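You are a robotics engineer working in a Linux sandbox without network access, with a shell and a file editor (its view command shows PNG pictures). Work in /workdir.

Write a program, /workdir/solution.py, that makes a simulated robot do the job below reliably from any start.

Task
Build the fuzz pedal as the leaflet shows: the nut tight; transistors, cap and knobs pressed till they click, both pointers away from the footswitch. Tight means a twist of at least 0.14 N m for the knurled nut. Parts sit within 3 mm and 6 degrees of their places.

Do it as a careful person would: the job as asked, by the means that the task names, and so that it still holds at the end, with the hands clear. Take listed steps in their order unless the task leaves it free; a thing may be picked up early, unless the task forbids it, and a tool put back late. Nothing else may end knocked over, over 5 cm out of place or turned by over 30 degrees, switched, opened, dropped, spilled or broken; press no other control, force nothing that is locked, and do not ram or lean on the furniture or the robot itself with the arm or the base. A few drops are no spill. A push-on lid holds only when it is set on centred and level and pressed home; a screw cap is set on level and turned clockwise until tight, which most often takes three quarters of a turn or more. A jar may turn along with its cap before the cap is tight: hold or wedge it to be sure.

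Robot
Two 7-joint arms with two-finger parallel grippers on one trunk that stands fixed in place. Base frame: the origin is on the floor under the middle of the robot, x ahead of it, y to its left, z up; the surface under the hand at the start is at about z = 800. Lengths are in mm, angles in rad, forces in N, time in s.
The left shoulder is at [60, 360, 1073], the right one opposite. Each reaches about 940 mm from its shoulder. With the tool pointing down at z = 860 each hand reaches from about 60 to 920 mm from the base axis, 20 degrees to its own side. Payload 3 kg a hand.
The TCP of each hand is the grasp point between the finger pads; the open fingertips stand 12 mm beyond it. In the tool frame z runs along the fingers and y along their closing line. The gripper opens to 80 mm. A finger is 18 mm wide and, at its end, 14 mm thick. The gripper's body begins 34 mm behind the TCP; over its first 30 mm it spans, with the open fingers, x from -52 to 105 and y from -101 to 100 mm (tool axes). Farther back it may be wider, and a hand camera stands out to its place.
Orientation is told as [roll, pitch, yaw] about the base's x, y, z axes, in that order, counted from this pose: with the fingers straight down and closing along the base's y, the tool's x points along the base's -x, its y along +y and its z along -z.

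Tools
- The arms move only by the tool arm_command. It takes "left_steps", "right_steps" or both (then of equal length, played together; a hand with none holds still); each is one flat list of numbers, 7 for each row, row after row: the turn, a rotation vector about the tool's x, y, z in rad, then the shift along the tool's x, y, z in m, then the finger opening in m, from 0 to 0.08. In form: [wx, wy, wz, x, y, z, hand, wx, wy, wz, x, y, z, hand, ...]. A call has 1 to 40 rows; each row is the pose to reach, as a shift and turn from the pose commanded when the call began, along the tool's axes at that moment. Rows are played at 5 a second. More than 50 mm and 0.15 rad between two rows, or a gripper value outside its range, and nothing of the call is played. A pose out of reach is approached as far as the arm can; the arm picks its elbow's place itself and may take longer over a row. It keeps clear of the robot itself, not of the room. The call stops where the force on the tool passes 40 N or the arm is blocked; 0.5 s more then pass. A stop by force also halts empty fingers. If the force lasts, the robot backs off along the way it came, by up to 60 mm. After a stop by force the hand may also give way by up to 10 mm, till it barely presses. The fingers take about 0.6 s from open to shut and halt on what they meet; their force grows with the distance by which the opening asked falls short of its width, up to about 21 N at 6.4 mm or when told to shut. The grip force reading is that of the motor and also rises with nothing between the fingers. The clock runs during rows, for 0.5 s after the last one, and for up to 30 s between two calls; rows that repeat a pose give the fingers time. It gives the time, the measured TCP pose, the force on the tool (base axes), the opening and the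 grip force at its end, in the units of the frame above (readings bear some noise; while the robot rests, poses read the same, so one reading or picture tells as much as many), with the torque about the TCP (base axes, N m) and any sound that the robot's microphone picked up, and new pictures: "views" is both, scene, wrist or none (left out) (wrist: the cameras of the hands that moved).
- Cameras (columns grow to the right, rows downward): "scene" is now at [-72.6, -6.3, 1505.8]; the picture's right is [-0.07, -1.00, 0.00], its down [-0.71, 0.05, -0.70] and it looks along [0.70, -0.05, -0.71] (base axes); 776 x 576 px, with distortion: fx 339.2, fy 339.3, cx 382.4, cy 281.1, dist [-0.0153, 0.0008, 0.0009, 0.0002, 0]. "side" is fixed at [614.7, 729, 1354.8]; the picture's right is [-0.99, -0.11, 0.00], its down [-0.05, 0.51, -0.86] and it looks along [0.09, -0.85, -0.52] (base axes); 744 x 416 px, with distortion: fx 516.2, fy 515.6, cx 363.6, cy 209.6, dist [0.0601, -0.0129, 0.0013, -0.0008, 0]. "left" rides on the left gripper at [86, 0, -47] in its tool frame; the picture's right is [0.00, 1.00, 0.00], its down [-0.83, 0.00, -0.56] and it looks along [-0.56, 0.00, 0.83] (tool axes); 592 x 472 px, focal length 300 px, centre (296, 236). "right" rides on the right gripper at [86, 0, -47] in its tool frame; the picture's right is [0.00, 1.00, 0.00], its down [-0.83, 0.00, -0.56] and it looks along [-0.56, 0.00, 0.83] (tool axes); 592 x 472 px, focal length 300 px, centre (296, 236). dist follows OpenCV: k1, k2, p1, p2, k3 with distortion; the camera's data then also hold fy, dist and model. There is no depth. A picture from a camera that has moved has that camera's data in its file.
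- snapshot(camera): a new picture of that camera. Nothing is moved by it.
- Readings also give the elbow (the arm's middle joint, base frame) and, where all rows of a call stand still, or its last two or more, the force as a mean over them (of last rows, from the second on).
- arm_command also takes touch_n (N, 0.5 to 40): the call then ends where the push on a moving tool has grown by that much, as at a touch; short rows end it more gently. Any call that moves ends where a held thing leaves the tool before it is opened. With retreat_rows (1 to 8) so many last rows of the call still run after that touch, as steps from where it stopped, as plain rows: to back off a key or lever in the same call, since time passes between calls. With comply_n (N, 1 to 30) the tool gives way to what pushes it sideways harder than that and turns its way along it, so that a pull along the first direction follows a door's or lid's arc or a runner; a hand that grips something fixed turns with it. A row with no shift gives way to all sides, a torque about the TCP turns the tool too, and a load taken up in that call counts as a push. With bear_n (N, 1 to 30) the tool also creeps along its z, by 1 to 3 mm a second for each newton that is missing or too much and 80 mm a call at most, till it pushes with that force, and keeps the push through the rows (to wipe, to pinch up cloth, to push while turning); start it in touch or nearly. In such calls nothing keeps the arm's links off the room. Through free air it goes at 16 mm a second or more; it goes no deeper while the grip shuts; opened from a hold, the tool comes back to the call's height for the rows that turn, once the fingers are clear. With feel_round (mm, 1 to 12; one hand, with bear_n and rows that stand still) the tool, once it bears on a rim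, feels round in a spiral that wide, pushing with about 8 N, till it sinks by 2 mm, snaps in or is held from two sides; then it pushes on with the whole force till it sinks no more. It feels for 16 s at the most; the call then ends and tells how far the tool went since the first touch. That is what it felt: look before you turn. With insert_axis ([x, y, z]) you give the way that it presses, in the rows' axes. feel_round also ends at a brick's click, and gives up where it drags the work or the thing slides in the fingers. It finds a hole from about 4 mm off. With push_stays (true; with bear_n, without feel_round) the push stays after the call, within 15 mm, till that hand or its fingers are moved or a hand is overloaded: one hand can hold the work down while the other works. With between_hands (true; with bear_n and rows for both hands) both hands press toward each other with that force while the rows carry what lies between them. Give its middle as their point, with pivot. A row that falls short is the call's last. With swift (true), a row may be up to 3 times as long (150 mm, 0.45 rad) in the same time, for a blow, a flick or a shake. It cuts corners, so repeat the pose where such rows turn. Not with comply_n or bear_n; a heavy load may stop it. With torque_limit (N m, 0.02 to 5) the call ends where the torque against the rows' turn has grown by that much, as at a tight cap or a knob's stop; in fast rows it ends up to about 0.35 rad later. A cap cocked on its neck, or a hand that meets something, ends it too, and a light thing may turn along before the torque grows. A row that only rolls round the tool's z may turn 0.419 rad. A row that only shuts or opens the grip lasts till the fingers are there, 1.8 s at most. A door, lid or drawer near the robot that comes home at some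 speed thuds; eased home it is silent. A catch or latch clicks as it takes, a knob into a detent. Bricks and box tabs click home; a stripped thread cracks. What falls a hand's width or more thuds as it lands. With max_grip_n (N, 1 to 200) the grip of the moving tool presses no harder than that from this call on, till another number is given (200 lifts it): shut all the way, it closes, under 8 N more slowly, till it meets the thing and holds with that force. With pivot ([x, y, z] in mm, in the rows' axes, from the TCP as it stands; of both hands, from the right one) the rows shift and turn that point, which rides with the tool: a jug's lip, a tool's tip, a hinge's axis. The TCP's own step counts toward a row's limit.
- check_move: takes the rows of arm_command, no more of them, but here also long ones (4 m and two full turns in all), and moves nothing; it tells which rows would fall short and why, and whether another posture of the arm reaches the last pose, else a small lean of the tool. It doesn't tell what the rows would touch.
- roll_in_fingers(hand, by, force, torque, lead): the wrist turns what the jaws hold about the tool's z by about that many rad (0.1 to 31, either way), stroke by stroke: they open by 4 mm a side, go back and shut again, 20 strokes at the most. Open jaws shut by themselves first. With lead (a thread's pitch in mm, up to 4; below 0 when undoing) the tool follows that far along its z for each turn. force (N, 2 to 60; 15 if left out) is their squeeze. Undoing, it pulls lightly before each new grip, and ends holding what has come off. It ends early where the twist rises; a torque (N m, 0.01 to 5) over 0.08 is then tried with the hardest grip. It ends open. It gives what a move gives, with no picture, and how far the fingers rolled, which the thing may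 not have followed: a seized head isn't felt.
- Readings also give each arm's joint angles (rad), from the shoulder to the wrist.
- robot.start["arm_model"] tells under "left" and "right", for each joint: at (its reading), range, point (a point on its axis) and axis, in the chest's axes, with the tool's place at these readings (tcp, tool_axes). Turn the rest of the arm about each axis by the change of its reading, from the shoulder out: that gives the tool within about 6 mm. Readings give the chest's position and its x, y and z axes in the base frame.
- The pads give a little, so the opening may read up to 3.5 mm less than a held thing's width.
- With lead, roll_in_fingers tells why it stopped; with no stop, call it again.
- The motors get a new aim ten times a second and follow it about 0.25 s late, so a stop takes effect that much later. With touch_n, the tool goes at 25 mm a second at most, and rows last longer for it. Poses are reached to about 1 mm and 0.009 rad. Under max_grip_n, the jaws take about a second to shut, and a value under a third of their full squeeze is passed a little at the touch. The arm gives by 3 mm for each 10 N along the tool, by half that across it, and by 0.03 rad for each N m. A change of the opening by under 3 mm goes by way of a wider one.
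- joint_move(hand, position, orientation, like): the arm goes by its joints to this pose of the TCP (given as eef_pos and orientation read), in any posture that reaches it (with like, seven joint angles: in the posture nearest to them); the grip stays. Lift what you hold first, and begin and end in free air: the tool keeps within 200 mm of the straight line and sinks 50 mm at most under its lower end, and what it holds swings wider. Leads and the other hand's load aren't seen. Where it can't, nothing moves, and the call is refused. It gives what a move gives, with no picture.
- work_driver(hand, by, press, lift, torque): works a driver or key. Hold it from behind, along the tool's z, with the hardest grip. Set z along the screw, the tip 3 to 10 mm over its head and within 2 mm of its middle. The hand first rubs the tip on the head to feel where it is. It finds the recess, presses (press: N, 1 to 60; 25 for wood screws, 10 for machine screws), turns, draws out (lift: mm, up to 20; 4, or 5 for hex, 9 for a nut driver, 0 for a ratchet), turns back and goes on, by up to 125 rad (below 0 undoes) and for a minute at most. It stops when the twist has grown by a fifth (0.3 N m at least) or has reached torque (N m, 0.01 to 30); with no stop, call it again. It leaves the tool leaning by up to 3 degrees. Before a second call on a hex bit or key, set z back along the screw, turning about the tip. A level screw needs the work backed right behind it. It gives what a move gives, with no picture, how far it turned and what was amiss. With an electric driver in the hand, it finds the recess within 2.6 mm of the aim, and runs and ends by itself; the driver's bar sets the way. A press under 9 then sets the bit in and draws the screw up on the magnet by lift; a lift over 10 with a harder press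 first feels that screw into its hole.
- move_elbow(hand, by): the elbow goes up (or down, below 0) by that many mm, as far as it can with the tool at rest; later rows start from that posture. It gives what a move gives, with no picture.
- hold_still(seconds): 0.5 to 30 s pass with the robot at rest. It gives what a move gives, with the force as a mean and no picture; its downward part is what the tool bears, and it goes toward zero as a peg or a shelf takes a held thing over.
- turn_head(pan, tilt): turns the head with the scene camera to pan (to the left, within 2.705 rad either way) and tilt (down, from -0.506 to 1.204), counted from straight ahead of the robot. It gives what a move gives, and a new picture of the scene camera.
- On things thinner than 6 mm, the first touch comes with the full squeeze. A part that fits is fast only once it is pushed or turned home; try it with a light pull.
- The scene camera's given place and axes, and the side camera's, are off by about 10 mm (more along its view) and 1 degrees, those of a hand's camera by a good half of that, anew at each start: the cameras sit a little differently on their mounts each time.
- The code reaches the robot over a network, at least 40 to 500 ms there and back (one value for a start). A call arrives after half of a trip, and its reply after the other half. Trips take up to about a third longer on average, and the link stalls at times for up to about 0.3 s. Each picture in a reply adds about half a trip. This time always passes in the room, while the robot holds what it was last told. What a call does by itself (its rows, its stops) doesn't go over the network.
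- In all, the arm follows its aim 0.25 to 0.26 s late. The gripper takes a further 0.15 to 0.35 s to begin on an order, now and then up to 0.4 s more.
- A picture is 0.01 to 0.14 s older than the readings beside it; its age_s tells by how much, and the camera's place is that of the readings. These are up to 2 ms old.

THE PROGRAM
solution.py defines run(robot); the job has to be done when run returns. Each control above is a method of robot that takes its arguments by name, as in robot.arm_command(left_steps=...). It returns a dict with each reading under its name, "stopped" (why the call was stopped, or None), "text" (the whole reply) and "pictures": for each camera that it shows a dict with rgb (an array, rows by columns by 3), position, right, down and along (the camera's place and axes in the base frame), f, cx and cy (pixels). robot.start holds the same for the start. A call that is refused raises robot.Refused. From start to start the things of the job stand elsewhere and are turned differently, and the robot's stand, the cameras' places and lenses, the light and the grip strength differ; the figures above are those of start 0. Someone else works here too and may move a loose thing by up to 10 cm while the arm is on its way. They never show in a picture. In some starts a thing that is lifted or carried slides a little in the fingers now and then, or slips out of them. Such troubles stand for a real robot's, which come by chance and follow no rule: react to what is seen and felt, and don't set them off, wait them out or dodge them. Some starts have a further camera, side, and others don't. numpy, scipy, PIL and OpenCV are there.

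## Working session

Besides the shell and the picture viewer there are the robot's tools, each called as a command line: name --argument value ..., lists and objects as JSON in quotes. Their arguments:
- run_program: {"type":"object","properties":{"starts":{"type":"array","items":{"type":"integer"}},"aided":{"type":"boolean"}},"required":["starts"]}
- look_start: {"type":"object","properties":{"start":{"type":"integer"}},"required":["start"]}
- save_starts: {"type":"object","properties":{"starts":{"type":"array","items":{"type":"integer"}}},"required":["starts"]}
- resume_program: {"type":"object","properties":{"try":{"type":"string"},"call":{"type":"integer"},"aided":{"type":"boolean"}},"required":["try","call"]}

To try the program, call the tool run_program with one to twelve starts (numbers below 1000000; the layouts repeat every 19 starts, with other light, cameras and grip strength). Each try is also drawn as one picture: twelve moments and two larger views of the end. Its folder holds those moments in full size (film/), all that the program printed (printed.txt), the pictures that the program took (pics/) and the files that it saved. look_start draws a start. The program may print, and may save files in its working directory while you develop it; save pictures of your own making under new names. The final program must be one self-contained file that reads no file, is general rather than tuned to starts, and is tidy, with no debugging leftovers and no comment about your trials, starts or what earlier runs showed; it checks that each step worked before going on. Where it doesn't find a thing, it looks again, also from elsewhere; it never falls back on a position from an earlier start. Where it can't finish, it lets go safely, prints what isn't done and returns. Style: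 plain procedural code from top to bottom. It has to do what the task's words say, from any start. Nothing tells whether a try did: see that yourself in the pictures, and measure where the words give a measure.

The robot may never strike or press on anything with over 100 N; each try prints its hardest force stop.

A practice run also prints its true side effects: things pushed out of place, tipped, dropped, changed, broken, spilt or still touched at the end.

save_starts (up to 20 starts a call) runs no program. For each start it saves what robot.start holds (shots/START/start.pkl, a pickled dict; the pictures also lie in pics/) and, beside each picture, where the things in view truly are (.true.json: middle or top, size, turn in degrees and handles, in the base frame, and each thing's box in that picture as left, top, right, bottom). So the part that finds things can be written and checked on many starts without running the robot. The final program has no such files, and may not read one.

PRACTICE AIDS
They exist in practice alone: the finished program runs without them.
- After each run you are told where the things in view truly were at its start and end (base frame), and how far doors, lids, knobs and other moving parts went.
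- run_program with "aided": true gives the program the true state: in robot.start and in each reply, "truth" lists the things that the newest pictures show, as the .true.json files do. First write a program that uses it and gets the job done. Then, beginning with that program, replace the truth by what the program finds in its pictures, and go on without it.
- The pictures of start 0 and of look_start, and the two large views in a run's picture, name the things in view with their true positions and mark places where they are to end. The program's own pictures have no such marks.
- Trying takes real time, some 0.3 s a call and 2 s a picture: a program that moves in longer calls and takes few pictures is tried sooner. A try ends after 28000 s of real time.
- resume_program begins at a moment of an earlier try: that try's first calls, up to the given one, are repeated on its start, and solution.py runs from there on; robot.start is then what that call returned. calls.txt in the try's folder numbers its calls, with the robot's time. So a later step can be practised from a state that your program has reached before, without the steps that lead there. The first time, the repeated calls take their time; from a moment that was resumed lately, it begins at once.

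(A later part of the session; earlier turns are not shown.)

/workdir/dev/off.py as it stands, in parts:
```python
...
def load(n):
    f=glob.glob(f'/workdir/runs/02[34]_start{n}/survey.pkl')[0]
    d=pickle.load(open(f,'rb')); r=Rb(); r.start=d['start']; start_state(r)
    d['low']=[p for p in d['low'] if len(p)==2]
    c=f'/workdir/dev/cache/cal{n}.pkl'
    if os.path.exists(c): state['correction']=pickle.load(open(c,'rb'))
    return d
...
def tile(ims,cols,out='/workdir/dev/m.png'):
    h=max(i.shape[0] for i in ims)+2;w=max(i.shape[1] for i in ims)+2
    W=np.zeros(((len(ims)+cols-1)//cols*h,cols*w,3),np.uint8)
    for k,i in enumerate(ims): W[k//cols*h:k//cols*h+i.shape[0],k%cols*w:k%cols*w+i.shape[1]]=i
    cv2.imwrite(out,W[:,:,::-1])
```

```bash
cd /workdir; cat src/10_arm.py src/20_space.py
```

```text
"""Builds the fuzz pedal of the leaflet. Lengths are in mm, poses are 4 x 4 matrices in the base frame."""
import itertools

import cv2
import numpy as np
from scipy import ndimage
from scipy.optimize import least_squares
from scipy.spatial.transform import Rotation

HANDS = ('left', 'right')
SIDE = {'left': 1.0, 'right': -1.0}
UP = np.array([0.0, 0.0, 1.0])
TABLE_Z = 800.0
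MAT_Z = 812.0

state = {}


# ---------------------------------------------------------------- geometry

def unit(v):
    return v / np.maximum(np.linalg.norm(v, axis=-1, keepdims=True), 1e-9)


def pose_of(position=(0, 0, 0), turn=(0, 0, 0)):
    """Pose from a position and a rotation vector; either may be a list of them."""
    position, turn = np.broadcast_arrays(np.asarray(position, float), np.asarray(turn, float))
    pose = np.tile(np.eye(4), position.shape[:-1] + (1, 1))
    pose[..., :3, :3] = Rotation.from_rotvec(turn.reshape(-1, 3).copy()).as_matrix().reshape(position.shape + (3,))
    pose[..., :3, 3] = position
    return pose


def spin(angle):
    return pose_of(turn=np.multiply.outer(angle, UP))


def pitch(angle):
    return pose_of(turn=np.multiply.outer(angle, [0.0, 1.0, 0.0]))


def raised(pose, height):
    return pose_of(np.multiply.outer(height, UP)) @ pose


def inverse(pose):
    return np.linalg.inv(pose)


def apply(pose, points):
    return np.asarray(points, float) @ np.swapaxes(pose[..., :3, :3], -1, -2) + pose[..., None, :3, 3]


def turn_of(pose):
    return Rotation.from_matrix(pose[..., :3, :3]).as_rotvec()


def heading(vector):
    return np.arctan2(vector[..., 1], vector[..., 0])


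def angle_between(a, b):
    return np.arccos(np.clip(np.sum(unit(a) * unit(b), -1), -1, 1))


def wrapped(angle):
    return (angle + np.pi) % (2 * np.pi) - np.pi


def box_points(xs, ys, zs, step):
    """Points on the faces of a box."""
    axes = [np.linspace(a, b, int(np.ceil(abs(b - a) / step)) + 1) for a, b in (xs, ys, zs)]
    points = np.stack(np.meshgrid(*axes), -1).reshape(-1, 3)
    return points[((points == points.min(0)) | (points == points.max(0))).any(1)]


def ring_points(radius, z, count):
    angles = np.arange(count) * 2 * np.pi / count
    return np.c_[radius * np.cos(angles), radius * np.sin(angles), np.full(count, z)]


# ---------------------------------------------------------------- the arms

DOWN = pitch(np.pi)
CAMERA_TILT = 0.5973
CAMERA_MOUNT = pose_of((86, 0, -47)) @ pitch(-CAMERA_TILT) @ spin(np.pi / 2)
REST_JOINTS = np.array([0.0, 0.2, 0.0, 1.8, 0.0, 1.1, -0.785])
TIP = 12.5


def take_reading(reply):
    state['reading'].update(reply)
    state['sounds'] += [line[6:].strip() for line in reply['text'].split('\n') if line.startswith('heard:')]
    return reply


def tool_pose(hand):
    reading = state['reading']
    turn = Rotation.from_euler('xyz', reading[hand + '_orientation']).as_rotvec()
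    return pose_of(reading[hand + '_eef_pos'], turn) @ DOWN


def joints(hand):
    return np.array(state['reading'][hand + '_joint angles'], float)


def width(hand):
    return state['reading'][hand + '_gripper_width']


def forward(hand, angles):
    """Tool poses, joint axes and joint points for rows of joint angles."""
    arm = state['arms'][hand]
    moved = np.tile(state['chest'], (len(angles), 1, 1))
    axes, points = [], []
    for i in range(7):
        axis, point = unit(np.array(arm['axis'][i])), np.array(arm['point'][i])
        axes.append(moved[:, :3, :3] @ axis)
        points.append(apply(moved, [point])[:, 0])
        turned = pose_of(point, np.outer(angles[:, i] - arm['at'][i], axis))
        moved = moved @ turned @ pose_of(-point)
    tool = pose_of(arm['tcp'], Rotation.from_matrix(np.transpose(arm['tool_axes'])).as_rotvec())
    return moved @ tool, np.stack(axes, 1), np.stack(points, 1)


def solve_joints(hand, poses):
    """Joint angles for tool poses, and whether each is reached well inside the joint ranges."""
    low, high = np.transpose(state['arms'][hand]['range'])
    angles = np.tile(REST_JOINTS, (len(poses), 1))
    for step in range(22):
        tools, axes, points = forward(hand, angles)
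        error = np.c_[(poses[:, :3, 3] - tools[:, :3, 3]) / 400, turn_of(poses @ inverse(tools))]
        if step == 0:
            angles[:, 6] += np.sum(error[:, 3:] * axes[:, 6], 1)
            continue
        rates = np.concatenate([np.cross(axes, tools[:, None, :3, 3] - points) / 400, axes], 2)
        jacobian = np.swapaxes(rates, 1, 2)
        pull = (REST_JOINTS - angles) * [0.3, 0, 0.3, 0, 0.1, 0, 0] * (step < 16)
        wanted = error[..., None] - jacobian @ pull[..., None]
        change = pull + (rates @ np.linalg.solve(jacobian @ rates + 0.002 * np.eye(6), wanted))[..., 0]
        angles += change / np.maximum(1, np.abs(change).max(1, keepdims=True) / 0.5)
        angles[:, 3] = np.maximum(angles[:, 3], 0.55)
    angles[:, 6] = REST_JOINTS[6] + wrapped(angles[:, 6] - REST_JOINTS[6])
    inside = ((angles > low + 0.12) & (angles < high - 0.12)).all(1) & (angles[:, 3] > 0.72)
    return angles, inside & (np.abs(error).max(1) < 0.004)


def line(start, goal, step=45.0, turn_step=0.13):
    """Poses along the straight line from start (left out) to goal."""
    shift, turn = goal[:3, 3] - start[:3, 3], turn_of(goal @ inverse(start))
    count = int(max(1, np.ceil(np.linalg.norm(shift) / step), np.ceil(np.linalg.norm(turn) / turn_step)))
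    share = np.arange(1, count + 1)[:, None] / count
    return list(pose_of(start[:3, 3] + share * shift, share * turn) @ pose_of(turn=turn_of(start)))


def follow(robot, hand, poses, opening=None, **options):
    """Plays the poses as rows. Returns why the arm stopped early, or None."""
    if opening is not None:
        state['opening'][hand] = float(np.clip(opening, 0, 80))
    origin = tool_pose(hand)
    for first in range(0, len(poses), 40):
        batch = np.array(poses[first:first + 40])
        steps = inverse(origin) @ batch
        rows = np.c_[turn_of(steps), steps[:, :3, 3] / 1000, np.full(len(steps), state['opening'][hand] / 1000)]
        reply = take_reading(robot.arm_command(**{hand + '_steps': rows.ravel().tolist()}, **options))
        if reply['stopped']:
            return reply['stopped']
        origin = batch[-1]
    return None


def move(robot, hand, goal, step=45.0, opening=None, **options):
    return follow(robot, hand, line(tool_pose(hand), goal, step), opening, **options)


def set_opening(robot, hand, opening, **options):
    follow(robot, hand, [tool_pose(hand)], opening, **options)


def miss(hand, goal):
    """How far the tool is from a pose, with a turn counted at 50 mm from the TCP."""
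    offset = inverse(goal) @ tool_pose(hand)
    return np.linalg.norm(offset[:3, 3]) + 50 * np.linalg.norm(turn_of(offset))


def start_state(robot):
    start = robot.start
    chest = pose_of(start['chest position'], Rotation.from_matrix(np.transpose(start['chest axes'])).as_rotvec())
    state.clear()
    state.update(arms=start['arm_model'], chest=chest, reading={}, sounds=[], held={}, parts={}, fitted=[], **{'mat colour': {}},
                 opening={hand: 80.0 for hand in HANDS}, correction={hand: np.eye(4) for hand in HANDS})
    take_reading(start)


# ---------------------------------------------------------------- free space

MAP_CORNER = np.array([250.0, -750.0])
MAP_SIZE = (900, 1500)
HIGH_Z = 1080.0
PARKED = {hand: pose_of((340, 440 * SIDE[hand], 1150)) @ DOWN for hand in HANDS}
BODY_POINTS = np.vstack([
    box_points((-18, 18), (-104, 104), (-60, -34), 12), box_points((-23, 23), (-104, 104), (-110, -70), 20),
    box_points((-52, -27), (-18, 18), (-81, -44), 12), box_points((75, 110), (-14, 14), (-82, -48), 12),
    box_points((30, 75), (-14, 14), (-100, -80), 15), box_points((-95, -45), (-25, 25), (-160, -115), 17)]
    + [ring_points(48, z, 16) for z in (-110, -140, -170, -200)])
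BALL_POINTS = np.vstack([ring_points(1, 0, 16), ring_points(0.8, -0.6, 12), ring_points(0.4, -0.92, 6)])


def disc(radius):
    return cv2.getStructuringElement(cv2.MORPH_ELLIPSE, (2 * radius + 1, 2 * radius + 1))


def cells(points):
    index = np.clip((points[..., :2] - MAP_CORNER + 0.5).astype(int), 0, np.subtract(MAP_SIZE, 1))
    return index[..., 0], index[..., 1]


def set_heights(heights):
    """Keeps a map of what stands on the bench, widened a little for the fingers and more for the hand."""
    heights = heights.astype(np.float32)
    state['near'] = cv2.dilate(heights, disc(2))
    state['wide'] = cv2.dilate(heights, disc(9)) + 3


def finger_points(shut, opened):
    """The room that the fingers take between two openings."""
    finger = np.vstack([box_points((-9, 9), (shut / 2 + 1, opened / 2 + 14.5), (-4.5, TIP), 3.5),
                        box_points((-10.5, 10.5), (shut / 2 + 7, opened / 2 + 26), (-34, -4.5), 5.5)])
    return np.vstack([finger, finger * [1, -1, 1]])


def room_under(points, heights):
    return (points[..., 2] - heights[cells(points)]).min(-1)


def hand_room(poses, shut, opened):
    """Free height under the gripper in each pose; below zero it would touch."""
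    return np.minimum(room_under(apply(poses, finger_points(shut, opened)), state['near']),
                      room_under(apply(poses, BODY_POINTS), state['wide']))


def arm_room(hand, angles):
    """Free height under the wrist and forearm for rows of joint angles."""
    points = forward(hand, angles)[2]
    wrist, elbow = points[:, 5], points[:, 3]
    middles = np.stack([points[:, 6] * 0.1 + (wrist + points[:, 6]) * 0.45]
                       + [wrist + share * (elbow - wrist) for share in (0, 0.15, 0.3, 0.5, 0.7)], 1)
    return room_under((middles[:, :, None] + 72 * BALL_POINTS).reshape(len(angles), -1, 3), state['wide'])


def usable(hand, poses):
    """Joint angles for the poses, and whether the arm reaches each without touching anything."""
    angles, reached = solve_joints(hand, poses)
    return angles, reached & (arm_room(hand, angles) > 0)


def travel(robot, hand, goal, opening=None):
    """Goes up, over everything in the way, and down to the goal. Tells whether the hand got there."""
    other = HANDS[hand == 'left']
    if goal is not PARKED[hand] and not state['held'].get(other) and miss(other, PARKED[other]) > 40:
        travel(robot, other, PARKED[other])
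    here = tool_pose(hand)
    margin = 45 if state['held'].get(hand) else 18
    routes = []
    for level in np.arange(min(here[2, 3], goal[2, 3]), max(here[2, 3], goal[2, 3], HIGH_Z + 90) + 1, 30.0):
        ends = np.array([raised(pose, max(level - pose[2, 3], 0)) for pose in (here, goal)])
        angles, reached = solve_joints(hand, ends)
        angles[0, 6] = joints(hand)[6] + wrapped(angles[0, 6] - joints(hand)[6])
        count = int(np.abs(angles[1] - angles[0]).sum() / 0.04) + 2
        between = np.linspace(angles[0], angles[1], count)
        poses = forward(hand, between)[0]
        room = min(hand_room(poses, 0, 80).min() - margin, arm_room(hand, between).min())
        routes.append((room, ends, poses, angles[1]))
        if room > 0:
            break
    _, ends, poses, posture = max(routes, key=lambda route: route[0])
    rows = line(here, ends[0]) if ends[0, 2, 3] > here[2, 3] + 1 else [here]
    for pose, after in zip(poses[1:-1], list(poses[2:-1]) + [ends[1]]):
        if len(line(rows[-1], after)) > 1:
            rows += line(rows[-1], pose)
    rows += line(rows[-1], ends[1]) + (line(ends[1], goal) if ends[1, 2, 3] > goal[2, 3] + 1 else [])
    stopped = follow(robot, hand, rows + [goal], opening)
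    if not stopped and miss(hand, goal) > 3:
        move(robot, hand, goal)
    return miss(hand, goal) < 4


def viewing_pose(target, distance, yaw, slant):
    """Tool poses whose camera looks at the target along the heading yaw, slant away from straight down."""
    camera = pose_of(target) @ spin(yaw) @ pitch(-np.asarray(slant)) @ DOWN @ spin(np.pi / 2)
    return camera @ pose_of(np.multiply.outer(distance, -UP)) @ inverse(CAMERA_MOUNT)


def photo(robot, hand):
    picture = take_reading(robot.snapshot(camera=hand))['pictures'][hand]
    axes = Rotation.from_matrix(np.c_[picture['right'], picture['down'], picture['along']])
    lens = np.array([[picture['f'], 0, picture['cx'] - 0.5], [0, picture['f'], picture['cy'] - 0.5], [0, 0, 1]])
    return {'rgb': np.ascontiguousarray(picture['rgb']), 'hand': hand, 'lens': lens, 'opening': width(hand),
            'given': pose_of(picture['position'], axes.as_rotvec())}


def stereo_pair(robot, hand, target, height, yaw, slant):
    """Two pictures taken side by side, from the usable viewpoint nearest to the one asked for."""
    yaws, slants = np.array(list(itertools.product(yaw + np.array([0, -0.3, 0.3, -0.6, 0.6, -1, 1]),
                                                   slant + np.array([0, 0.15, 0.3])))).T
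    middle = viewing_pose(target, (height - target[2]) / np.cos(slants), yaws, slants)
    poses = np.array([middle @ pose_of((0, shift, 0)) for shift in (-28, 28)])
    flat = poses.reshape(-1, 4, 4)
    good = (usable(hand, flat)[1] & (hand_room(flat, 0, 80) > 15)).reshape(2, -1).all(0)
    if not good.any():
        return []
    return [photo(robot, hand) for pose in poses[:, np.argmax(good)] if travel(robot, hand, pose, 80)]


def overview(robot):
    """Stereo pairs of the bench from above all that may stand on it."""
    set_heights(np.full(MAP_SIZE, HIGH_Z - 12))
    for hand in HANDS:
        here = tool_pose(hand)
        move(robot, hand, raised(here, max(HIGH_Z + 50 - here[2, 3], 1)))
    pairs = []
    for hand in HANDS:
        side = SIDE[hand]
        for y, yaw, slant in ((260, 0.7, 0.55), (40, -1.0, 0.3), (120, -2.6, 0.05)):
            pairs.append(stereo_pair(robot, hand, (700, side * y, MAT_Z), HIGH_Z + 130, side * yaw, slant))
    return [pair for pair in pairs if len(pair) == 2]
```

```bash
cd /workdir; cat src/30_survey.py dev/off.py dev/main_data.py
```

```text
# ---------------------------------------------------------------- cameras and the bench

def camera(view):
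    return view['given'] @ state['correction'][view['hand']]


def project(view, points):
    local = apply(inverse(camera(view)), points)
    return (local / np.maximum(local[..., 2:], 1.0) @ view['lens'].T)[..., :2]


def open_pixels(view):
    """Mask of the pixels that the hand's own fingers leave free."""
    mask = np.full(view['rgb'].shape[:2], 255, np.uint8)
    half = view['opening'] / 2
    boxes = (((-9, 9), (half, half + 15), (-5.5, TIP)), ((-11, 11), (half + 6, half + 28), (-45, -4.5)))
    for box, mirror in itertools.product(boxes, (1, -1)):
        corners = apply(view['given'] @ inverse(CAMERA_MOUNT), box_points(*box, 99) * [1, mirror, 1])
        cv2.fillConvexPoly(mask, cv2.convexHull(project(view, corners).round().astype(np.int32)), 0)
    return cv2.erode(mask, disc(2), borderValue=0)


def flatten(view, image, plane, size, step):
    """The image as it lies on a plane: rows run along the plane's x, columns along its y."""
    local = inverse(camera(view)) @ plane
    warp = view['lens'] @ np.c_[local[:3, 1] * step, local[:3, 0] * step, local[:3, 3]]
    return cv2.warpPerspective(image, warp, size[::-1], flags=cv2.WARP_INVERSE_MAP | cv2.INTER_LINEAR)


def calibrate(views):
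    """Finds how each camera sits on its mount, from features that several pictures share."""
    plane, step = pose_of((450, -480, MAT_Z)), 0.9
    sift = cv2.SIFT_create(nfeatures=900, contrastThreshold=0.02)
    for view in views:
        if 'features' not in view:
            grey = flatten(view, cv2.cvtColor(view['rgb'], cv2.COLOR_RGB2GRAY), plane, (680, 1070), step)
            mask = cv2.erode(flatten(view, open_pixels(view), plane, (680, 1070), step), disc(8))
            spots, words = sift.detectAndCompute(grey, mask)
            places = apply(plane, np.reshape([(s.pt[1] - 0.25, s.pt[0] - 0.25, 0) for s in spots], (-1, 3)) * step)
            view['features'] = places, unit(apply(inverse(camera(view)), places)), words
    matches = []
    for (i, first), (j, second) in itertools.combinations(enumerate(views), 2):
        (places, rays, words), (places2, rays2, words2) = first['features'], second['features']
        if min(len(places), len(places2)) > 10:
            matches += [(i, j, *rays[a.queryIdx], *rays2[a.trainIdx]) for a, b in cv2.BFMatcher().knnMatch(words, words2, k=2)
                        if a.distance < 0.7 * b.distance and np.linalg.norm(places[a.queryIdx] - places2[a.trainIdx]) < 60]
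    matches = np.reshape(matches, (-1, 8))
    i, j = matches[:, :2].astype(int).T
    given = np.array([view['given'] for view in views])
    which = [HANDS.index(view['hand']) for view in views]

    def corrections(x):
        return pose_of(x.reshape(2, 6)[:, :3], x.reshape(2, 6)[:, 3:] / 500)

    def residuals(x):
        cameras = given @ corrections(x)[which]
        a = (cameras[i, :3, :3] @ matches[:, 2:5, None])[..., 0]
        b = (cameras[j, :3, :3] @ matches[:, 5:8, None])[..., 0]
        base = cameras[j, :3, 3] - cameras[i, :3, 3]
        scale = np.sqrt(np.sum(np.cross(base, a) ** 2 + np.cross(base, b) ** 2, 1)) + 1e-6
        return np.r_[300 * np.sum(np.cross(a, b) * base, 1) / scale, 0.03 * x]

    x = np.zeros(12)
    for spread in (4, 1, 0.3):
        x = least_squares(residuals, x, loss='cauchy', f_scale=spread, max_nfev=15).x
    state['correction'] = dict(zip(HANDS, corrections(x)))
    return x, np.median(np.abs(residuals(x))), len(matches)


def depth_points(pair):
    """Points on the surfaces that both pictures of a stereo pair show."""
    first, second = (camera(view) for view in pair)
    across = second[:3, 3] - first[:3, 3]
    baseline = np.linalg.norm(across)
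    down = unit(np.cross(first[:3, 2], across))
    axes = pose_of(first[:3, 3], Rotation.from_matrix(np.c_[across / baseline, down, np.cross(across / baseline, down)]).as_rotvec())
    lens, (rows, columns), reach = pair[0]['lens'], pair[0]['rgb'].shape[:2], 128
    images, masks = [], []
    for view in pair:
        warp = view['lens'] @ camera(view)[:3, :3].T @ axes[:3, :3] @ inverse(lens) @ [[1, 0, -reach], [0, 1, 0], [0, 0, 1]]
        flags = cv2.WARP_INVERSE_MAP | cv2.INTER_LINEAR
        image = np.log(cv2.GaussianBlur(view['rgb'].astype(np.float32), (0, 0), 0.7) + 12)
        images.append(cv2.warpPerspective(np.clip((image - 2.5) * 82, 0, 255).astype(np.uint8), warp, (columns + reach, rows), flags=flags))
        masks.append(cv2.warpPerspective(cv2.erode(open_pixels(view), disc(5)), warp, (columns + reach, rows), flags=flags) > 250)
    matcher = cv2.StereoSGBM_create(0, reach, 5, P1=600, P2=4000, disp12MaxDiff=1, uniquenessRatio=12, speckleWindowSize=120,
                                    speckleRange=1, mode=cv2.STEREO_SGBM_MODE_HH)
    shift = matcher.compute(*images) / 16
    v, u = np.nonzero((shift > 4) & masks[0])
    seen = masks[1][v, np.maximum(u - shift[v, u].astype(int), 0)]
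    v, u = v[seen], u[seen]
    rays = np.c_[u - reach, v, np.ones(len(u))] @ inverse(lens).T
    return apply(axes, rays * (lens[0, 0] * baseline / shift[v, u])[:, None])


def sense_heights(pairs):
    """Height map from stereo pairs. A height counts where two pairs agree or one shows a broad patch."""
    layers = []
    for pair in pairs:
        if 'layer' not in pair[0]:
            points, eye = depth_points(pair), camera(pair[0])[:3, 3]
            distance = np.linalg.norm(points - eye, axis=1)
            layer = np.zeros(np.floor_divide(MAP_SIZE, 2), np.float32)
            lowered = np.where(distance > 135, points[:, 2] - (distance / 190) ** 2, 0)
            np.maximum.at(layer, tuple(index // 2 for index in cells(points)), lowered)
            pair[0]['layer'] = cv2.morphologyEx(layer, cv2.MORPH_CLOSE, disc(1))
        layers.append(pair[0]['layer'])
    ranked = np.sort(layers, 0)
    broad = cv2.morphologyEx(ranked[-1], cv2.MORPH_OPEN, disc(5))
    heights = np.maximum(ranked[-2], np.where(broad > 870, broad, 0))
    heights[[0, -1]] = heights[:, [0, -1]] = 0
    return np.kron(cv2.medianBlur(heights, 3), np.ones((2, 2), np.float32))


def find_mat(views):
    """Pose of the work board, from the outline of its blue-green mat; None if there is none."""
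    plane, size = pose_of((*MAP_CORNER, MAT_Z)), tuple(np.floor_divide(MAP_SIZE, 2))
    votes, seen = np.zeros(size), np.zeros(size)
    for view in views:
        red, green, blue = np.moveaxis(flatten(view, cv2.blur(view['rgb'], (3, 3)), plane, size, 2) + 1.0, 2, 0)
        free = flatten(view, open_pixels(view), plane, size, 2) > 250
        votes += free & (red < 0.97 * green) & (blue > 0.8 * green) & (blue < 1.25 * green) & (green > 25) & (green < 110)
        seen += free
    mask = cv2.morphologyEx((votes > np.maximum(0.5 * seen, 1)).astype(np.uint8), cv2.MORPH_OPEN, disc(2))
    labels, count = ndimage.label(cv2.morphologyEx(mask, cv2.MORPH_CLOSE, disc(4)))
    sizes = np.bincount(labels.ravel(), mask.ravel())
    if count == 0 or sizes.max() < 4000:
        return None
    mask = (mask > 0) & (sizes[labels] > 0.1 * sizes.max())
    corners = cv2.boxPoints(cv2.minAreaRect(np.argwhere(mask).astype(np.float32))) * 2 + MAP_CORNER
    short = min(corners[1] - corners[0], corners[2] - corners[1], key=np.linalg.norm)
    for hand in HANDS:
        colours = [flatten(view, view['rgb'], plane, size, 2)[mask & (flatten(view, open_pixels(view), plane, size, 2) > 250)]
                   for view in views if view['hand'] == hand]
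        state['mat colour'][hand] = np.median(np.vstack(colours), 0)
    print((np.linalg.norm(corners[1] - corners[0]), np.linalg.norm(corners[2] - corners[1])),end=' ')
    return pose_of((*corners.mean(0), MAT_Z)) @ spin(heading(short * np.sign(short[0])))
import pickle,glob,sys,time,json,os,re
for _f in sorted(glob.glob('/workdir/src/[0-8]*.py')): exec(compile(open(_f).read(),_f,'exec'))
class Rb: pass
def load(n):
    f=glob.glob(f'/workdir/runs/02[34]_start{n}/survey.pkl')[0]
    d=pickle.load(open(f,'rb')); r=Rb(); r.start=d['start']; start_state(r)
    d['low']=[p for p in d['low'] if len(p)==2]
    c=f'/workdir/dev/cache/cal{n}.pkl'
    if os.path.exists(c): state['correction']=pickle.load(open(c,'rb'))
    return d
def true_things(n):
    T={}
    for f in glob.glob(f'/workdir/shots/{n%19}/pics/*.true.json'):
        for x in json.load(open(f))['things']: T[(x['name'],tuple(x['centre']))]=x
    return list(T.values())
ALL=[3,95,97,99,100,101,102,105,107,109,110,111,113]
def tile(ims,cols,out='/workdir/dev/m.png'):
    h=max(i.shape[0] for i in ims)+2;w=max(i.shape[1] for i in ims)+2
    W=np.zeros(((len(ims)+cols-1)//cols*h,cols*w,3),np.uint8)
    for k,i in enumerate(ims): W[k//cols*h:k//cols*h+i.shape[0],k%cols*w:k%cols*w+i.shape[1]]=i
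    cv2.imwrite(out,W[:,:,::-1])

import pickle,time
def truths(robot):
    t=robot.snapshot(camera='scene')['truth']; return t['things'] if isinstance(t,dict) else t
def run(robot):
    start_state(robot)
    t0=time.time()
    high=overview(robot)
    print('high',len(high),time.time()-t0,state['reading']['time_s'])
    b=[x for x in robot.start['truth']['things']] if isinstance(robot.start['truth'],dict) else robot.start['truth']
    b+=truths(robot)
    c=np.array([x for x in b if x['name']=='pedal base'][0]['centre'])
    H=np.full(MAP_SIZE,885.); X,Y=np.mgrid[:900,:1500]+MAP_CORNER[:,None,None]
    m=(Y<c[1]-270)&(X>c[0]-100)&(X<c[0]+60); H[m]=np.clip(800+2*(X[m]-c[0]+100),885,1068)
    set_heights(H)
    low=[]
    for hand in ('right','left'):
        s=SIDE[hand]
        for x,y,yaw,slant in ((70,70,-2.9,0.1),(60,210,-2.9,0.1),(20,210,0.3,0.35),(10,70,-0.3,0.35)):
            p=stereo_pair(robot,hand,(c[0]+x,c[1]+s*y,MAT_Z),1045,s*yaw,slant); low.append(p)
            T=tool_pose(hand); print(hand,len(p),T[:3,3].round(),np.round(state['reading'][hand+'_orientation'],2),(joints(hand)-solve_joints(hand,T[None])[0][0]).round(2))
    print(time.time()-t0,state['reading']['time_s'])
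    pickle.dump({'high':high,'low':low,'start':{k:v for k,v in robot.start.items() if k not in('pictures',)}},open('survey.pkl','wb'))
```

```bash
cd /workdir; cat dev/t_map.py; cat dev/t_cal.py; cat dev/lib0.py; cat dev/mont.py; cat dev/list.py; python3 dev/list.py 2 | head -40; ls dev/cache; df -h /workdir | tail -1
```

```text
exec(open('/workdir/dev/off.py').read())
ims=[]
for n in ALL:
    d=load(n); c=np.array([x for x in true_things(n) if x['name']=='pedal base'][0]['centre'])
    M=find_mat(sum(d['high'],[])); print(n,(M[:3,3]-c).round(1),np.degrees(heading(M[:3,0])).round(2),state['mat colour'])
    if n not in (3,100,105,110): continue
    for pairs in (d['high'],d['high']+d['low']):
        H=sense_heights(pairs); h=np.clip(H-785,0,None)
        im=cv2.applyColorMap(np.clip(np.where(h<70,h*2.5,175+(h-70)/3),0,255).astype(np.uint8),cv2.COLORMAP_TURBO)[:,:,::-1].copy(); im[H==0]=0
        i,j=(c[:2]-MAP_CORNER).astype(int)
        ims.append(cv2.resize(im[i-170:i+270,max(j-560,0):j+400][::-1,::-1],None,fx=.7,fy=.7,interpolation=cv2.INTER_AREA))
tile(ims,2)
exec(open('/workdir/dev/off.py').read())
for n in ALL:
    d=load(n); state['correction']={h:np.eye(4) for h in HANDS}; t=time.time()
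    x0,m0,k0=calibrate(sum(d['high'],[])); t1=time.time()
    x,m,k=calibrate(sum(d['high']+d['low'],[]))
    print(n,x.round(1),round(m,2),k,'high-only diff',np.abs(x0-x).max().round(2),round(t1-t,1),round(time.time()-t1,1))
    pickle.dump(state['correction'],open(f'/workdir/dev/cache/cal{n}.pkl','wb'))
import numpy as np, cv2
from scipy.spatial.transform import Rotation as Rot

R0 = np.diag([-1.0, 1.0, -1.0])
S = {}

def rpy2R(rpy):
    return Rot.from_euler('xyz', rpy).as_matrix() @ R0
def R2rpy(R):
    return Rot.from_matrix(R @ R0).as_euler('xyz')
def note(r):
    S.update({k: v for k, v in r.items() if k != 'pictures'})
    return r
def pose(h):
    return np.array(S[h + '_eef_pos'], float), rpy2R(S[h + '_orientation'])
def rows_to(h, p1, R1, grip, step=45.0, turn=0.14):
    p0, Ra = pose(h)
    d = Ra.T @ (np.asarray(p1, float) - p0)
    w = Rot.from_matrix(Ra.T @ R1).as_rotvec()
    n = int(max(1, np.ceil(np.linalg.norm(d) / step), np.ceil(np.linalg.norm(w) / turn)))
    rows = []
    for i in range(1, n + 1):
        rows += [*(w * i / n), *(d * i / n / 1000), grip / 1000]
    return [float(x) for x in rows]
def move(robot, h, p1, R1, grip, step=45.0, **kw):
    rows = rows_to(h, p1, R1, grip, step)
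    r = note(robot.arm_command(**{h + '_steps': rows}, **kw))
    if r['stopped']:
        print('stopped', r['stopped'])
    return r
CAM = np.array([86.0, 0, -47])
def look_pose(target, dist, pitch, yaw=0.0):
    R = rpy2R([0, pitch, yaw])
    along = R @ np.array([-0.5624, 0, 0.8269])
    c = np.asarray(target, float) - dist * along
    return c - R @ CAM, R
import pickle
def shot(robot,h,name):
    r=note(robot.hold_still(seconds=0.6))
    r=note(robot.snapshot(camera=h))
    pic=r['pictures'][h]
    pickle.dump((pic,pose(h),dict(S)),open(f'v_{name}.pkl','wb'))
    cv2.imwrite(f'v_{name}.png',pic['rgb'][:,:,::-1])
def cam_pose(c,along,up=(0,0,1)):
    a=np.array(along,float);a/=np.linalg.norm(a)
    d=np.array(up,float); d-=a*(a@d); d/=np.linalg.norm(d)
    r=np.cross(d,a)
    Rc=np.array([[0,1,0],[-0.8269,0,-0.5624],[-0.5624,0,0.8269]]).T
    R=Rot.from_matrix(np.c_[r,d,a]@Rc.T).as_matrix()
    return np.array(c,float)-R@CAM,R
def err(h,p,R):
    q,Q=pose(h)
    return (q-p).round(2), (Rot.from_matrix(Q@R.T).as_rotvec()*1000).round(0)
def fine(robot,h,p,R,g,n=5,tol=0.2,verbose=False):
    p=np.array(p,float)
    for i in range(n):
        move(robot,h,p,R,g)
        e,w=err(h,p,R)
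        if verbose: print('  fine',i,e,w)
        if abs(e).max()<tol and abs(w).max()<3: break
def rel(robot,h,d,g,n=1,**kw):
    R=pose(h)[1]; d=R.T@np.array(d,float)/1000
    rows=[]
    for i in range(1,n+1): rows+=[0,0,0,*(d*i/n),g/1000]
    return note(robot.arm_command(**{h+'_steps':[float(x) for x in rows]},**kw))
def show(h,r,tag=''):
    extra=[l for l in r['text'].split('\n') if not l.startswith(('left_','right_','chest','head','time_s')) and 'joints allow' not in l and 'stops so far' not in l]; extra=[l.replace('the force on the tool changed by as much as was asked; the commanded pose now lies on the row\'s line, as far along as the tool got','TOUCH') for l in extra]
    print(tag,'t',S['time_s'],S[h+'_eef_pos'],S[h+'_orientation'],'F',S[h+'_ft_force'],'T',S[h+'_torque'],'w',S[h+'_gripper_width'],S[h+'_grip_force'],extra)
def truth(robot,*names):
    r=robot.snapshot(camera='scene')
    t=r['truth']; t=t['things'] if isinstance(t,dict) else t
    for x in t:
        if any(n in x['name'] for n in names): print('   TRUE',x['name'],x['centre'],x['yaw'],x['tilt'],x['foot_top_z'])
def yawto(robot,h,p,yaw,g):
    y0=S[h+'_orientation'][2]
    y0=S.get(h+'yaw',y0); p0=pose(h)[0]
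    for k in (0.5,1): move(robot,h,p0+(np.array(p)-p0)*k,rpy2R([0,0,y0+(yaw-y0)*k]),g)
    S[h+'yaw']=yaw
def runin(robot,h,p,R,g,up=16,n=4,tol=0.25,verbose=True):
    p=np.array(p,float)
    move(robot,h,p+[0,0,up],R,g)
    r=rel(robot,h,[0,0,-up],g,n=2)
    for i in range(n):
        q,Q=pose(h); e,w=err(h,p,R)
        if verbose: print('  runin',i,e,w)
        if abs(e[:2]).max()<tol and abs(w).max()<4: break
        wv=Rot.from_matrix(Q.T@R).as_rotvec()
        rows=[]
        for u in (up,up,up/2,0): rows+=[*wv,*(Q.T@(p-q+[0,0,u])/1000),g/1000]
        note(robot.arm_command(**{h+'_steps':[float(x) for x in rows]}))
def T(robot,name,near=None):
    t=robot.snapshot(camera='scene')['truth']; t=t['things'] if isinstance(t,dict) else t
    c=[x for x in t if name in x['name']]
    if near is not None: c.sort(key=lambda x:np.linalg.norm(np.array(x['centre'][:2])-near))
    return c[0]
def path(robot,h,pts,g):
    for p,rpy in pts: move(robot,h,p,rpy2R(rpy),g)
def roll(robot,h,a,g,n=1,dz=0,**kw):
    rows=[]
    for i in range(1,n+1): rows+=[0,0,a*i/n,0,0,dz*i/n/1000,g/1000]
    return note(robot.arm_command(**{h+'_steps':[float(x) for x in rows]},**kw))
def tq(robot,h,n=6):
    t=[]
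    for i in range(n):
        r=note(robot.hold_still(seconds=0.5)); t.append(r[h+'_torque'])
    return np.mean(t,0).round(3), np.std(t,0).round(3), r[h+'_mean force']
def nb(robot):
    t=robot.snapshot(camera='scene')['truth']; t=t['things'] if isinstance(t,dict) else t
    d={x['name']:x for x in t}
    a,b=d['knurled nut'],d['pedal base']
    print('     nut',a['centre'],'base',b['centre'],b['yaw'],'rel',(a['yaw']-b['yaw'])%360)
import sys,cv2,numpy as np
# mont.py out cols scale [crop x0,y0,x1,y1|-] [rot] files...
out,cols,sc,crop,rot=sys.argv[1],int(sys.argv[2]),float(sys.argv[3]),sys.argv[4],int(sys.argv[5])
ims=[]
for f in sys.argv[6:]:
    im=cv2.imread(f)
    if crop!='-':
        x0,y0,x1,y1=map(int,crop.split(',')); im=im[y0:y1,x0:x1]
    if rot: im=im[::-1,::-1]
    im=cv2.resize(im,None,fx=sc,fy=sc,interpolation=cv2.INTER_CUBIC if sc>=1 else cv2.INTER_AREA)
    cv2.putText(im,f.split('/')[-1][:-4],(2,12),0,0.45,(0,255,255),1)
    ims.append(im)
h=max(i.shape[0] for i in ims);w=max(i.shape[1] for i in ims)
rows=(len(ims)+cols-1)//cols
W=np.zeros((rows*h,cols*w,3),np.uint8)
for k,i in enumerate(ims): W[k//cols*h:k//cols*h+i.shape[0],k%cols*w:k%cols*w+i.shape[1]]=i
cv2.imwrite(out,W)
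import json,pickle,sys,glob
import numpy as np
for s in map(int,sys.argv[1:]):
    T={}
    for f in glob.glob(f'shots/{s}/pics/*.true.json'):
        for x in json.load(open(f))['things']:
            T[(x['name'],tuple(x['centre']))]=x
    st=pickle.load(open(f'shots/{s}/start.pkl','rb'))
    print('==',s,st['left_eef_pos'],st['right_eef_pos'],st['left_orientation'],st.get('head pan, tilt'),list(st['pictures']), st['pictures']['scene']['rgb'].shape, st['pictures']['left']['rgb'].shape, st['pictures']['left']['f'])
    b=[x for x in T.values() if x['name']=='pedal base'][0]
    print('  base',b['centre'],b['yaw'])
    print('   '+'; '.join(f"{x['name'].split()[-1]} {[int(v) for v in np.array(x['centre'])-[b['centre'][0],b['centre'][1],0]]} y{int(x['yaw'])}"+(f" t{x['tilt']}" if x['tilt'] else '') for x in sorted(T.values(),key=lambda x:x['name']) if x['name'] in('fuzz circuit board','nine volt battery','pedal cover','germanium transistor','knurled nut','footswitch cap','pointer knob')))
== 2 [616.2, 235.4, 1110.6] [616.3, -313.1, 1099.6] [0.0, 0.0, 0.0] None ['scene', 'right', 'left', 'side'] (576, 776, 3) (472, 592, 3) 300.2
  base [765.0, -50.0, 846.0] -90.0
   cap [-121, -222, 806] y57; board [44, -100, 840] y-90; transistor [177, -122, 805] y-20 t94; transistor [-48, -57, 820] y179; nut [125, -6, 805] y175; battery [-85, -116, 820] y-108; cover [-47, 208, 829] y-16; knob [-123, 45, 808] y-126; knob [42, 284, 808] y87
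cal100.pkl
cal101.pkl
cal102.pkl
cal105.pkl
cal107.pkl
cal109.pkl
cal110.pkl
cal111.pkl
cal113.pkl
cal3.pkl
cal95.pkl
cal97.pkl
cal99.pkl
/dev/vda        252G  2.3G   79G   3% /
```

View /workdir/start0/pics/000_scene.png

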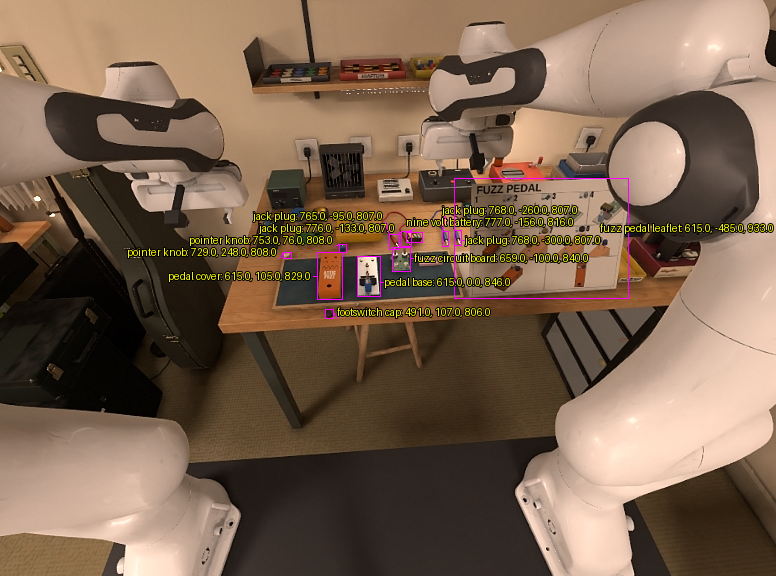

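```bash
cd /workdir; cat > dev/t_v.py <<'E'
exec(open('/workdir/dev/off.py').read())
n=int(sys.argv[1]); d=load(n)
tile([p[0]['rgb'][::-1,::-1] for p in d[sys.argv[2]]],3)
E
python3 dev/t_v.py 110 low; for s in $(seq 0 18); do python3 dev/list.py $s | tail -2 | tr '\n' ' ' | sed 's/  */ /g'; echo; done
```

```text
 base [615.0, 0.0, 846.0] -90.0 cap [-124, 107, 806] y45; board [44, -100, 840] y-90; transistor [-59, -246, 820] y81; transistor [-106, 32, 808] y86; nut [115, 124, 805] y60; battery [162, -156, 816] y-79 t19; cover [0, 105, 829] y-90; knob [114, 248, 808] y-48; knob [138, 76, 808] y-98 
 base [715.0, -50.0, 846.0] -90.0 cap [134, 35, 806] y-18; board [45, -100, 840] y-90; transistor [-94, -87, 820] y-4; transistor [-73, -121, 820] y-155; nut [38, 259, 817] y42; battery [90, -167, 820] y-10; cover [0, 105, 829] y-90; knob [-120, 230, 808] y56; knob [72, 187, 820] y-75 
 base [765.0, -50.0, 846.0] -90.0 cap [-121, -222, 806] y57; board [44, -100, 840] y-90; transistor [177, -122, 805] y-20 t94; transistor [-48, -57, 820] y179; nut [125, -6, 805] y175; battery [-85, -116, 820] y-108; cover [-47, 208, 829] y-16; knob [-123, 45, 808] y-126; knob [42, 284, 808] y87 
 base [715.0, 100.0, 846.0] -90.0 cap [-90, -129, 818] y0; board [45, -100, 840] y-90; transistor [-48, -147, 820] y-56; transistor [142, 24, 808] y90; nut [11, 300, 805] y57; battery [148, -118, 814] y-54 t30; cover [0, 105, 829] y-90; knob [129, 98, 808] y72; knob [-38, 290, 808] y-60 
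 base [765.0, 0.0, 846.0] -90.0 cap [-16, -211, 818] y115; board [44, -100, 840] y-90; transistor [-109, -50, 808] y-18; transistor [83, -242, 820] y42; nut [123, -6, 805] y-90; battery [116, -195, 816] y-28 t17; cover [0, 105, 829] y-90; knob [125, 152, 808] y-23; knob [-123, 81, 810] y95 t96 
 base [665.0, 50.0, 846.0] -90.0 cap [19, -197, 818] y27; board [44, -100, 840] y-90; transistor [-123, 114, 808] y89; transistor [-111, -3, 808] y-89; nut [-116, 278, 805] y17; battery [170, -157, 816] y27 t27; cover [-96, -157, 829] y-175; knob [118, 268, 808] y73; knob [61, 279, 808] y-89 
 base [665.0, -50.0, 846.0] -90.0 cap [-93, -208, 818] y-173; board [45, -100, 840] y-90; transistor [-46, -53, 820] y-170; transistor [-115, -122, 808] y-40; nut [128, 117, 805] y-48; battery [-34, -180, 820] y-91; cover [0, 105, 829] y-90; knob [130, 167, 810] y-100 t95; knob [113, 46, 813] y-134 t34 
 base [615.0, -100.0, 846.0] -90.0 cap [46, -246, 818] y-9; board [45, -100, 840] y-90; transistor [-4, 160, 820] y160; transistor [-35, -168, 820] y130; nut [-109, 126, 811] y-80 t39; battery [124, -206, 808] y71; cover [0, 105, 829] y-90; knob [38, 234, 820] y166; knob [113, 95, 814] y130 t40 
 base [715.0, -100.0, 846.0] -90.0 cap [1, -173, 818] y162; board [45, -100, 840] y-90; transistor [-99, -177, 820] y-138; transistor [73, -165, 820] y-32; nut [130, 0, 805] y-139; battery [-83, 215, 820] y-85; cover [65, 213, 829] y-96; knob [-111, 274, 808] y-69; knob [142, 147, 808] y-158 
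 base [715.0, 0.0, 846.0] -90.0 cap [95, -176, 818] y-153; board [44, -100, 840] y-90; transistor [-54, -235, 820] y-99; transistor [-79, -133, 820] y-150; nut [136, 128, 805] y38; battery [114, -117, 819] y-88 t5; cover [-46, 164, 829] y-26; knob [-112, -23, 808] y-160; knob [122, 241, 808] y-133 
 base [715.0, -100.0, 846.0] -90.0 cap [-123, -77, 806] y-160; board [44, -100, 840] y-90; transistor [120, -79, 808] y-71; transistor [15, -211, 820] y-176; nut [135, 28, 805] y-73; battery [-105, -182, 819] y170 t26; cover [-42, 180, 829] y-83; knob [113, 139, 814] y44 t46; knob [68, 257, 820] y53 
 base [615.0, -50.0, 846.0] -90.0 cap [134, -80, 806] y164; board [44, -100, 840] y-90; transistor [-120, -42, 808] y33; transistor [144, 71, 808] y75; nut [-36, -86, 817] y166; battery [-27, -229, 820] y163; cover [-41, 103, 829] y110; knob [-113, 233, 813] y162 t37; knob [113, 248, 808] y63 
 base [715.0, -50.0, 846.0] -90.0 cap [-117, -227, 806] y31; board [45, -100, 840] y-90; transistor [131, 84, 808] y65; transistor [132, -218, 808] y-2; nut [129, -56, 805] y109; battery [-126, -112, 813] y-107 t90; cover [0, 105, 829] y-90; knob [-118, 187, 808] y-28; knob [-112, 35, 808] y-40 
 base [665.0, 0.0, 846.0] -90.0 cap [-11, -162, 818] y45; board [44, -100, 840] y-90; transistor [-48, 100, 820] y-170; transistor [108, -185, 808] y-82; nut [-122, 37, 805] y116; battery [-73, -235, 820] y-31; cover [72, 248, 829] y0; knob [112, 48, 814] y-49 t36; knob [-85, 197, 820] y-118 
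 base [715.0, 50.0, 846.0] -90.0 cap [-114, -166, 806] y-40; board [44, -100, 840] y-90; transistor [162, -225, 806] y135 t95; transistor [-124, 62, 808] y-84; nut [48, 205, 817] y46; battery [181, -100, 808] y81; cover [0, 105, 829] y-90; knob [6, 283, 808] y-56; knob [-123, -79, 810] y-72 t95 
 base [715.0, 50.0, 846.0] -90.0 cap [-110, -2, 812] y122 t46; board [45, -100, 840] y-90; transistor [-33, -231, 820] y168; transistor [15, -232, 820] y125; nut [-9, 184, 817] y-171; battery [204, -132, 816] y68 t17; cover [99, 155, 829] y-7; knob [5, 231, 820] y-1; knob [115, -36, 810] y99 t95 
 base [715.0, -50.0, 846.0] -90.0 cap [-122, 39, 806] y90; board [44, -100, 840] y-90; transistor [110, -221, 808] y-30; transistor [47, 56, 820] y-50; nut [83, 316, 805] y-144; battery [-58, -234, 820] y136; cover [40, 109, 829] y93; knob [-70, 234, 820] y37; knob [65, 182, 820] y120 
 base [615.0, -50.0, 846.0] -90.0 cap [-55, -129, 818] y-75; board [45, -100, 840] y-90; transistor [64, -147, 820] y-163; transistor [-4, -200, 820] y-26; nut [13, 304, 805] y144; battery [131, -147, 808] y-171; cover [0, 105, 829] y-90; knob [29, 202, 820] y-155; knob [114, 127, 808] y157 
 base [765.0, 0.0, 846.0] -90.0 cap [123, -3, 806] y-105; board [45, -100, 840] y-90; transistor [-4, -57, 820] y-100; transistor [4, -250, 820] y-179; nut [132, 233, 805] y-30; battery [-40, 110, 820] y75; cover [46, 149, 829] y178; knob [-53, 190, 820] y55; knob [-112, 54, 814] y-178 t37 
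```

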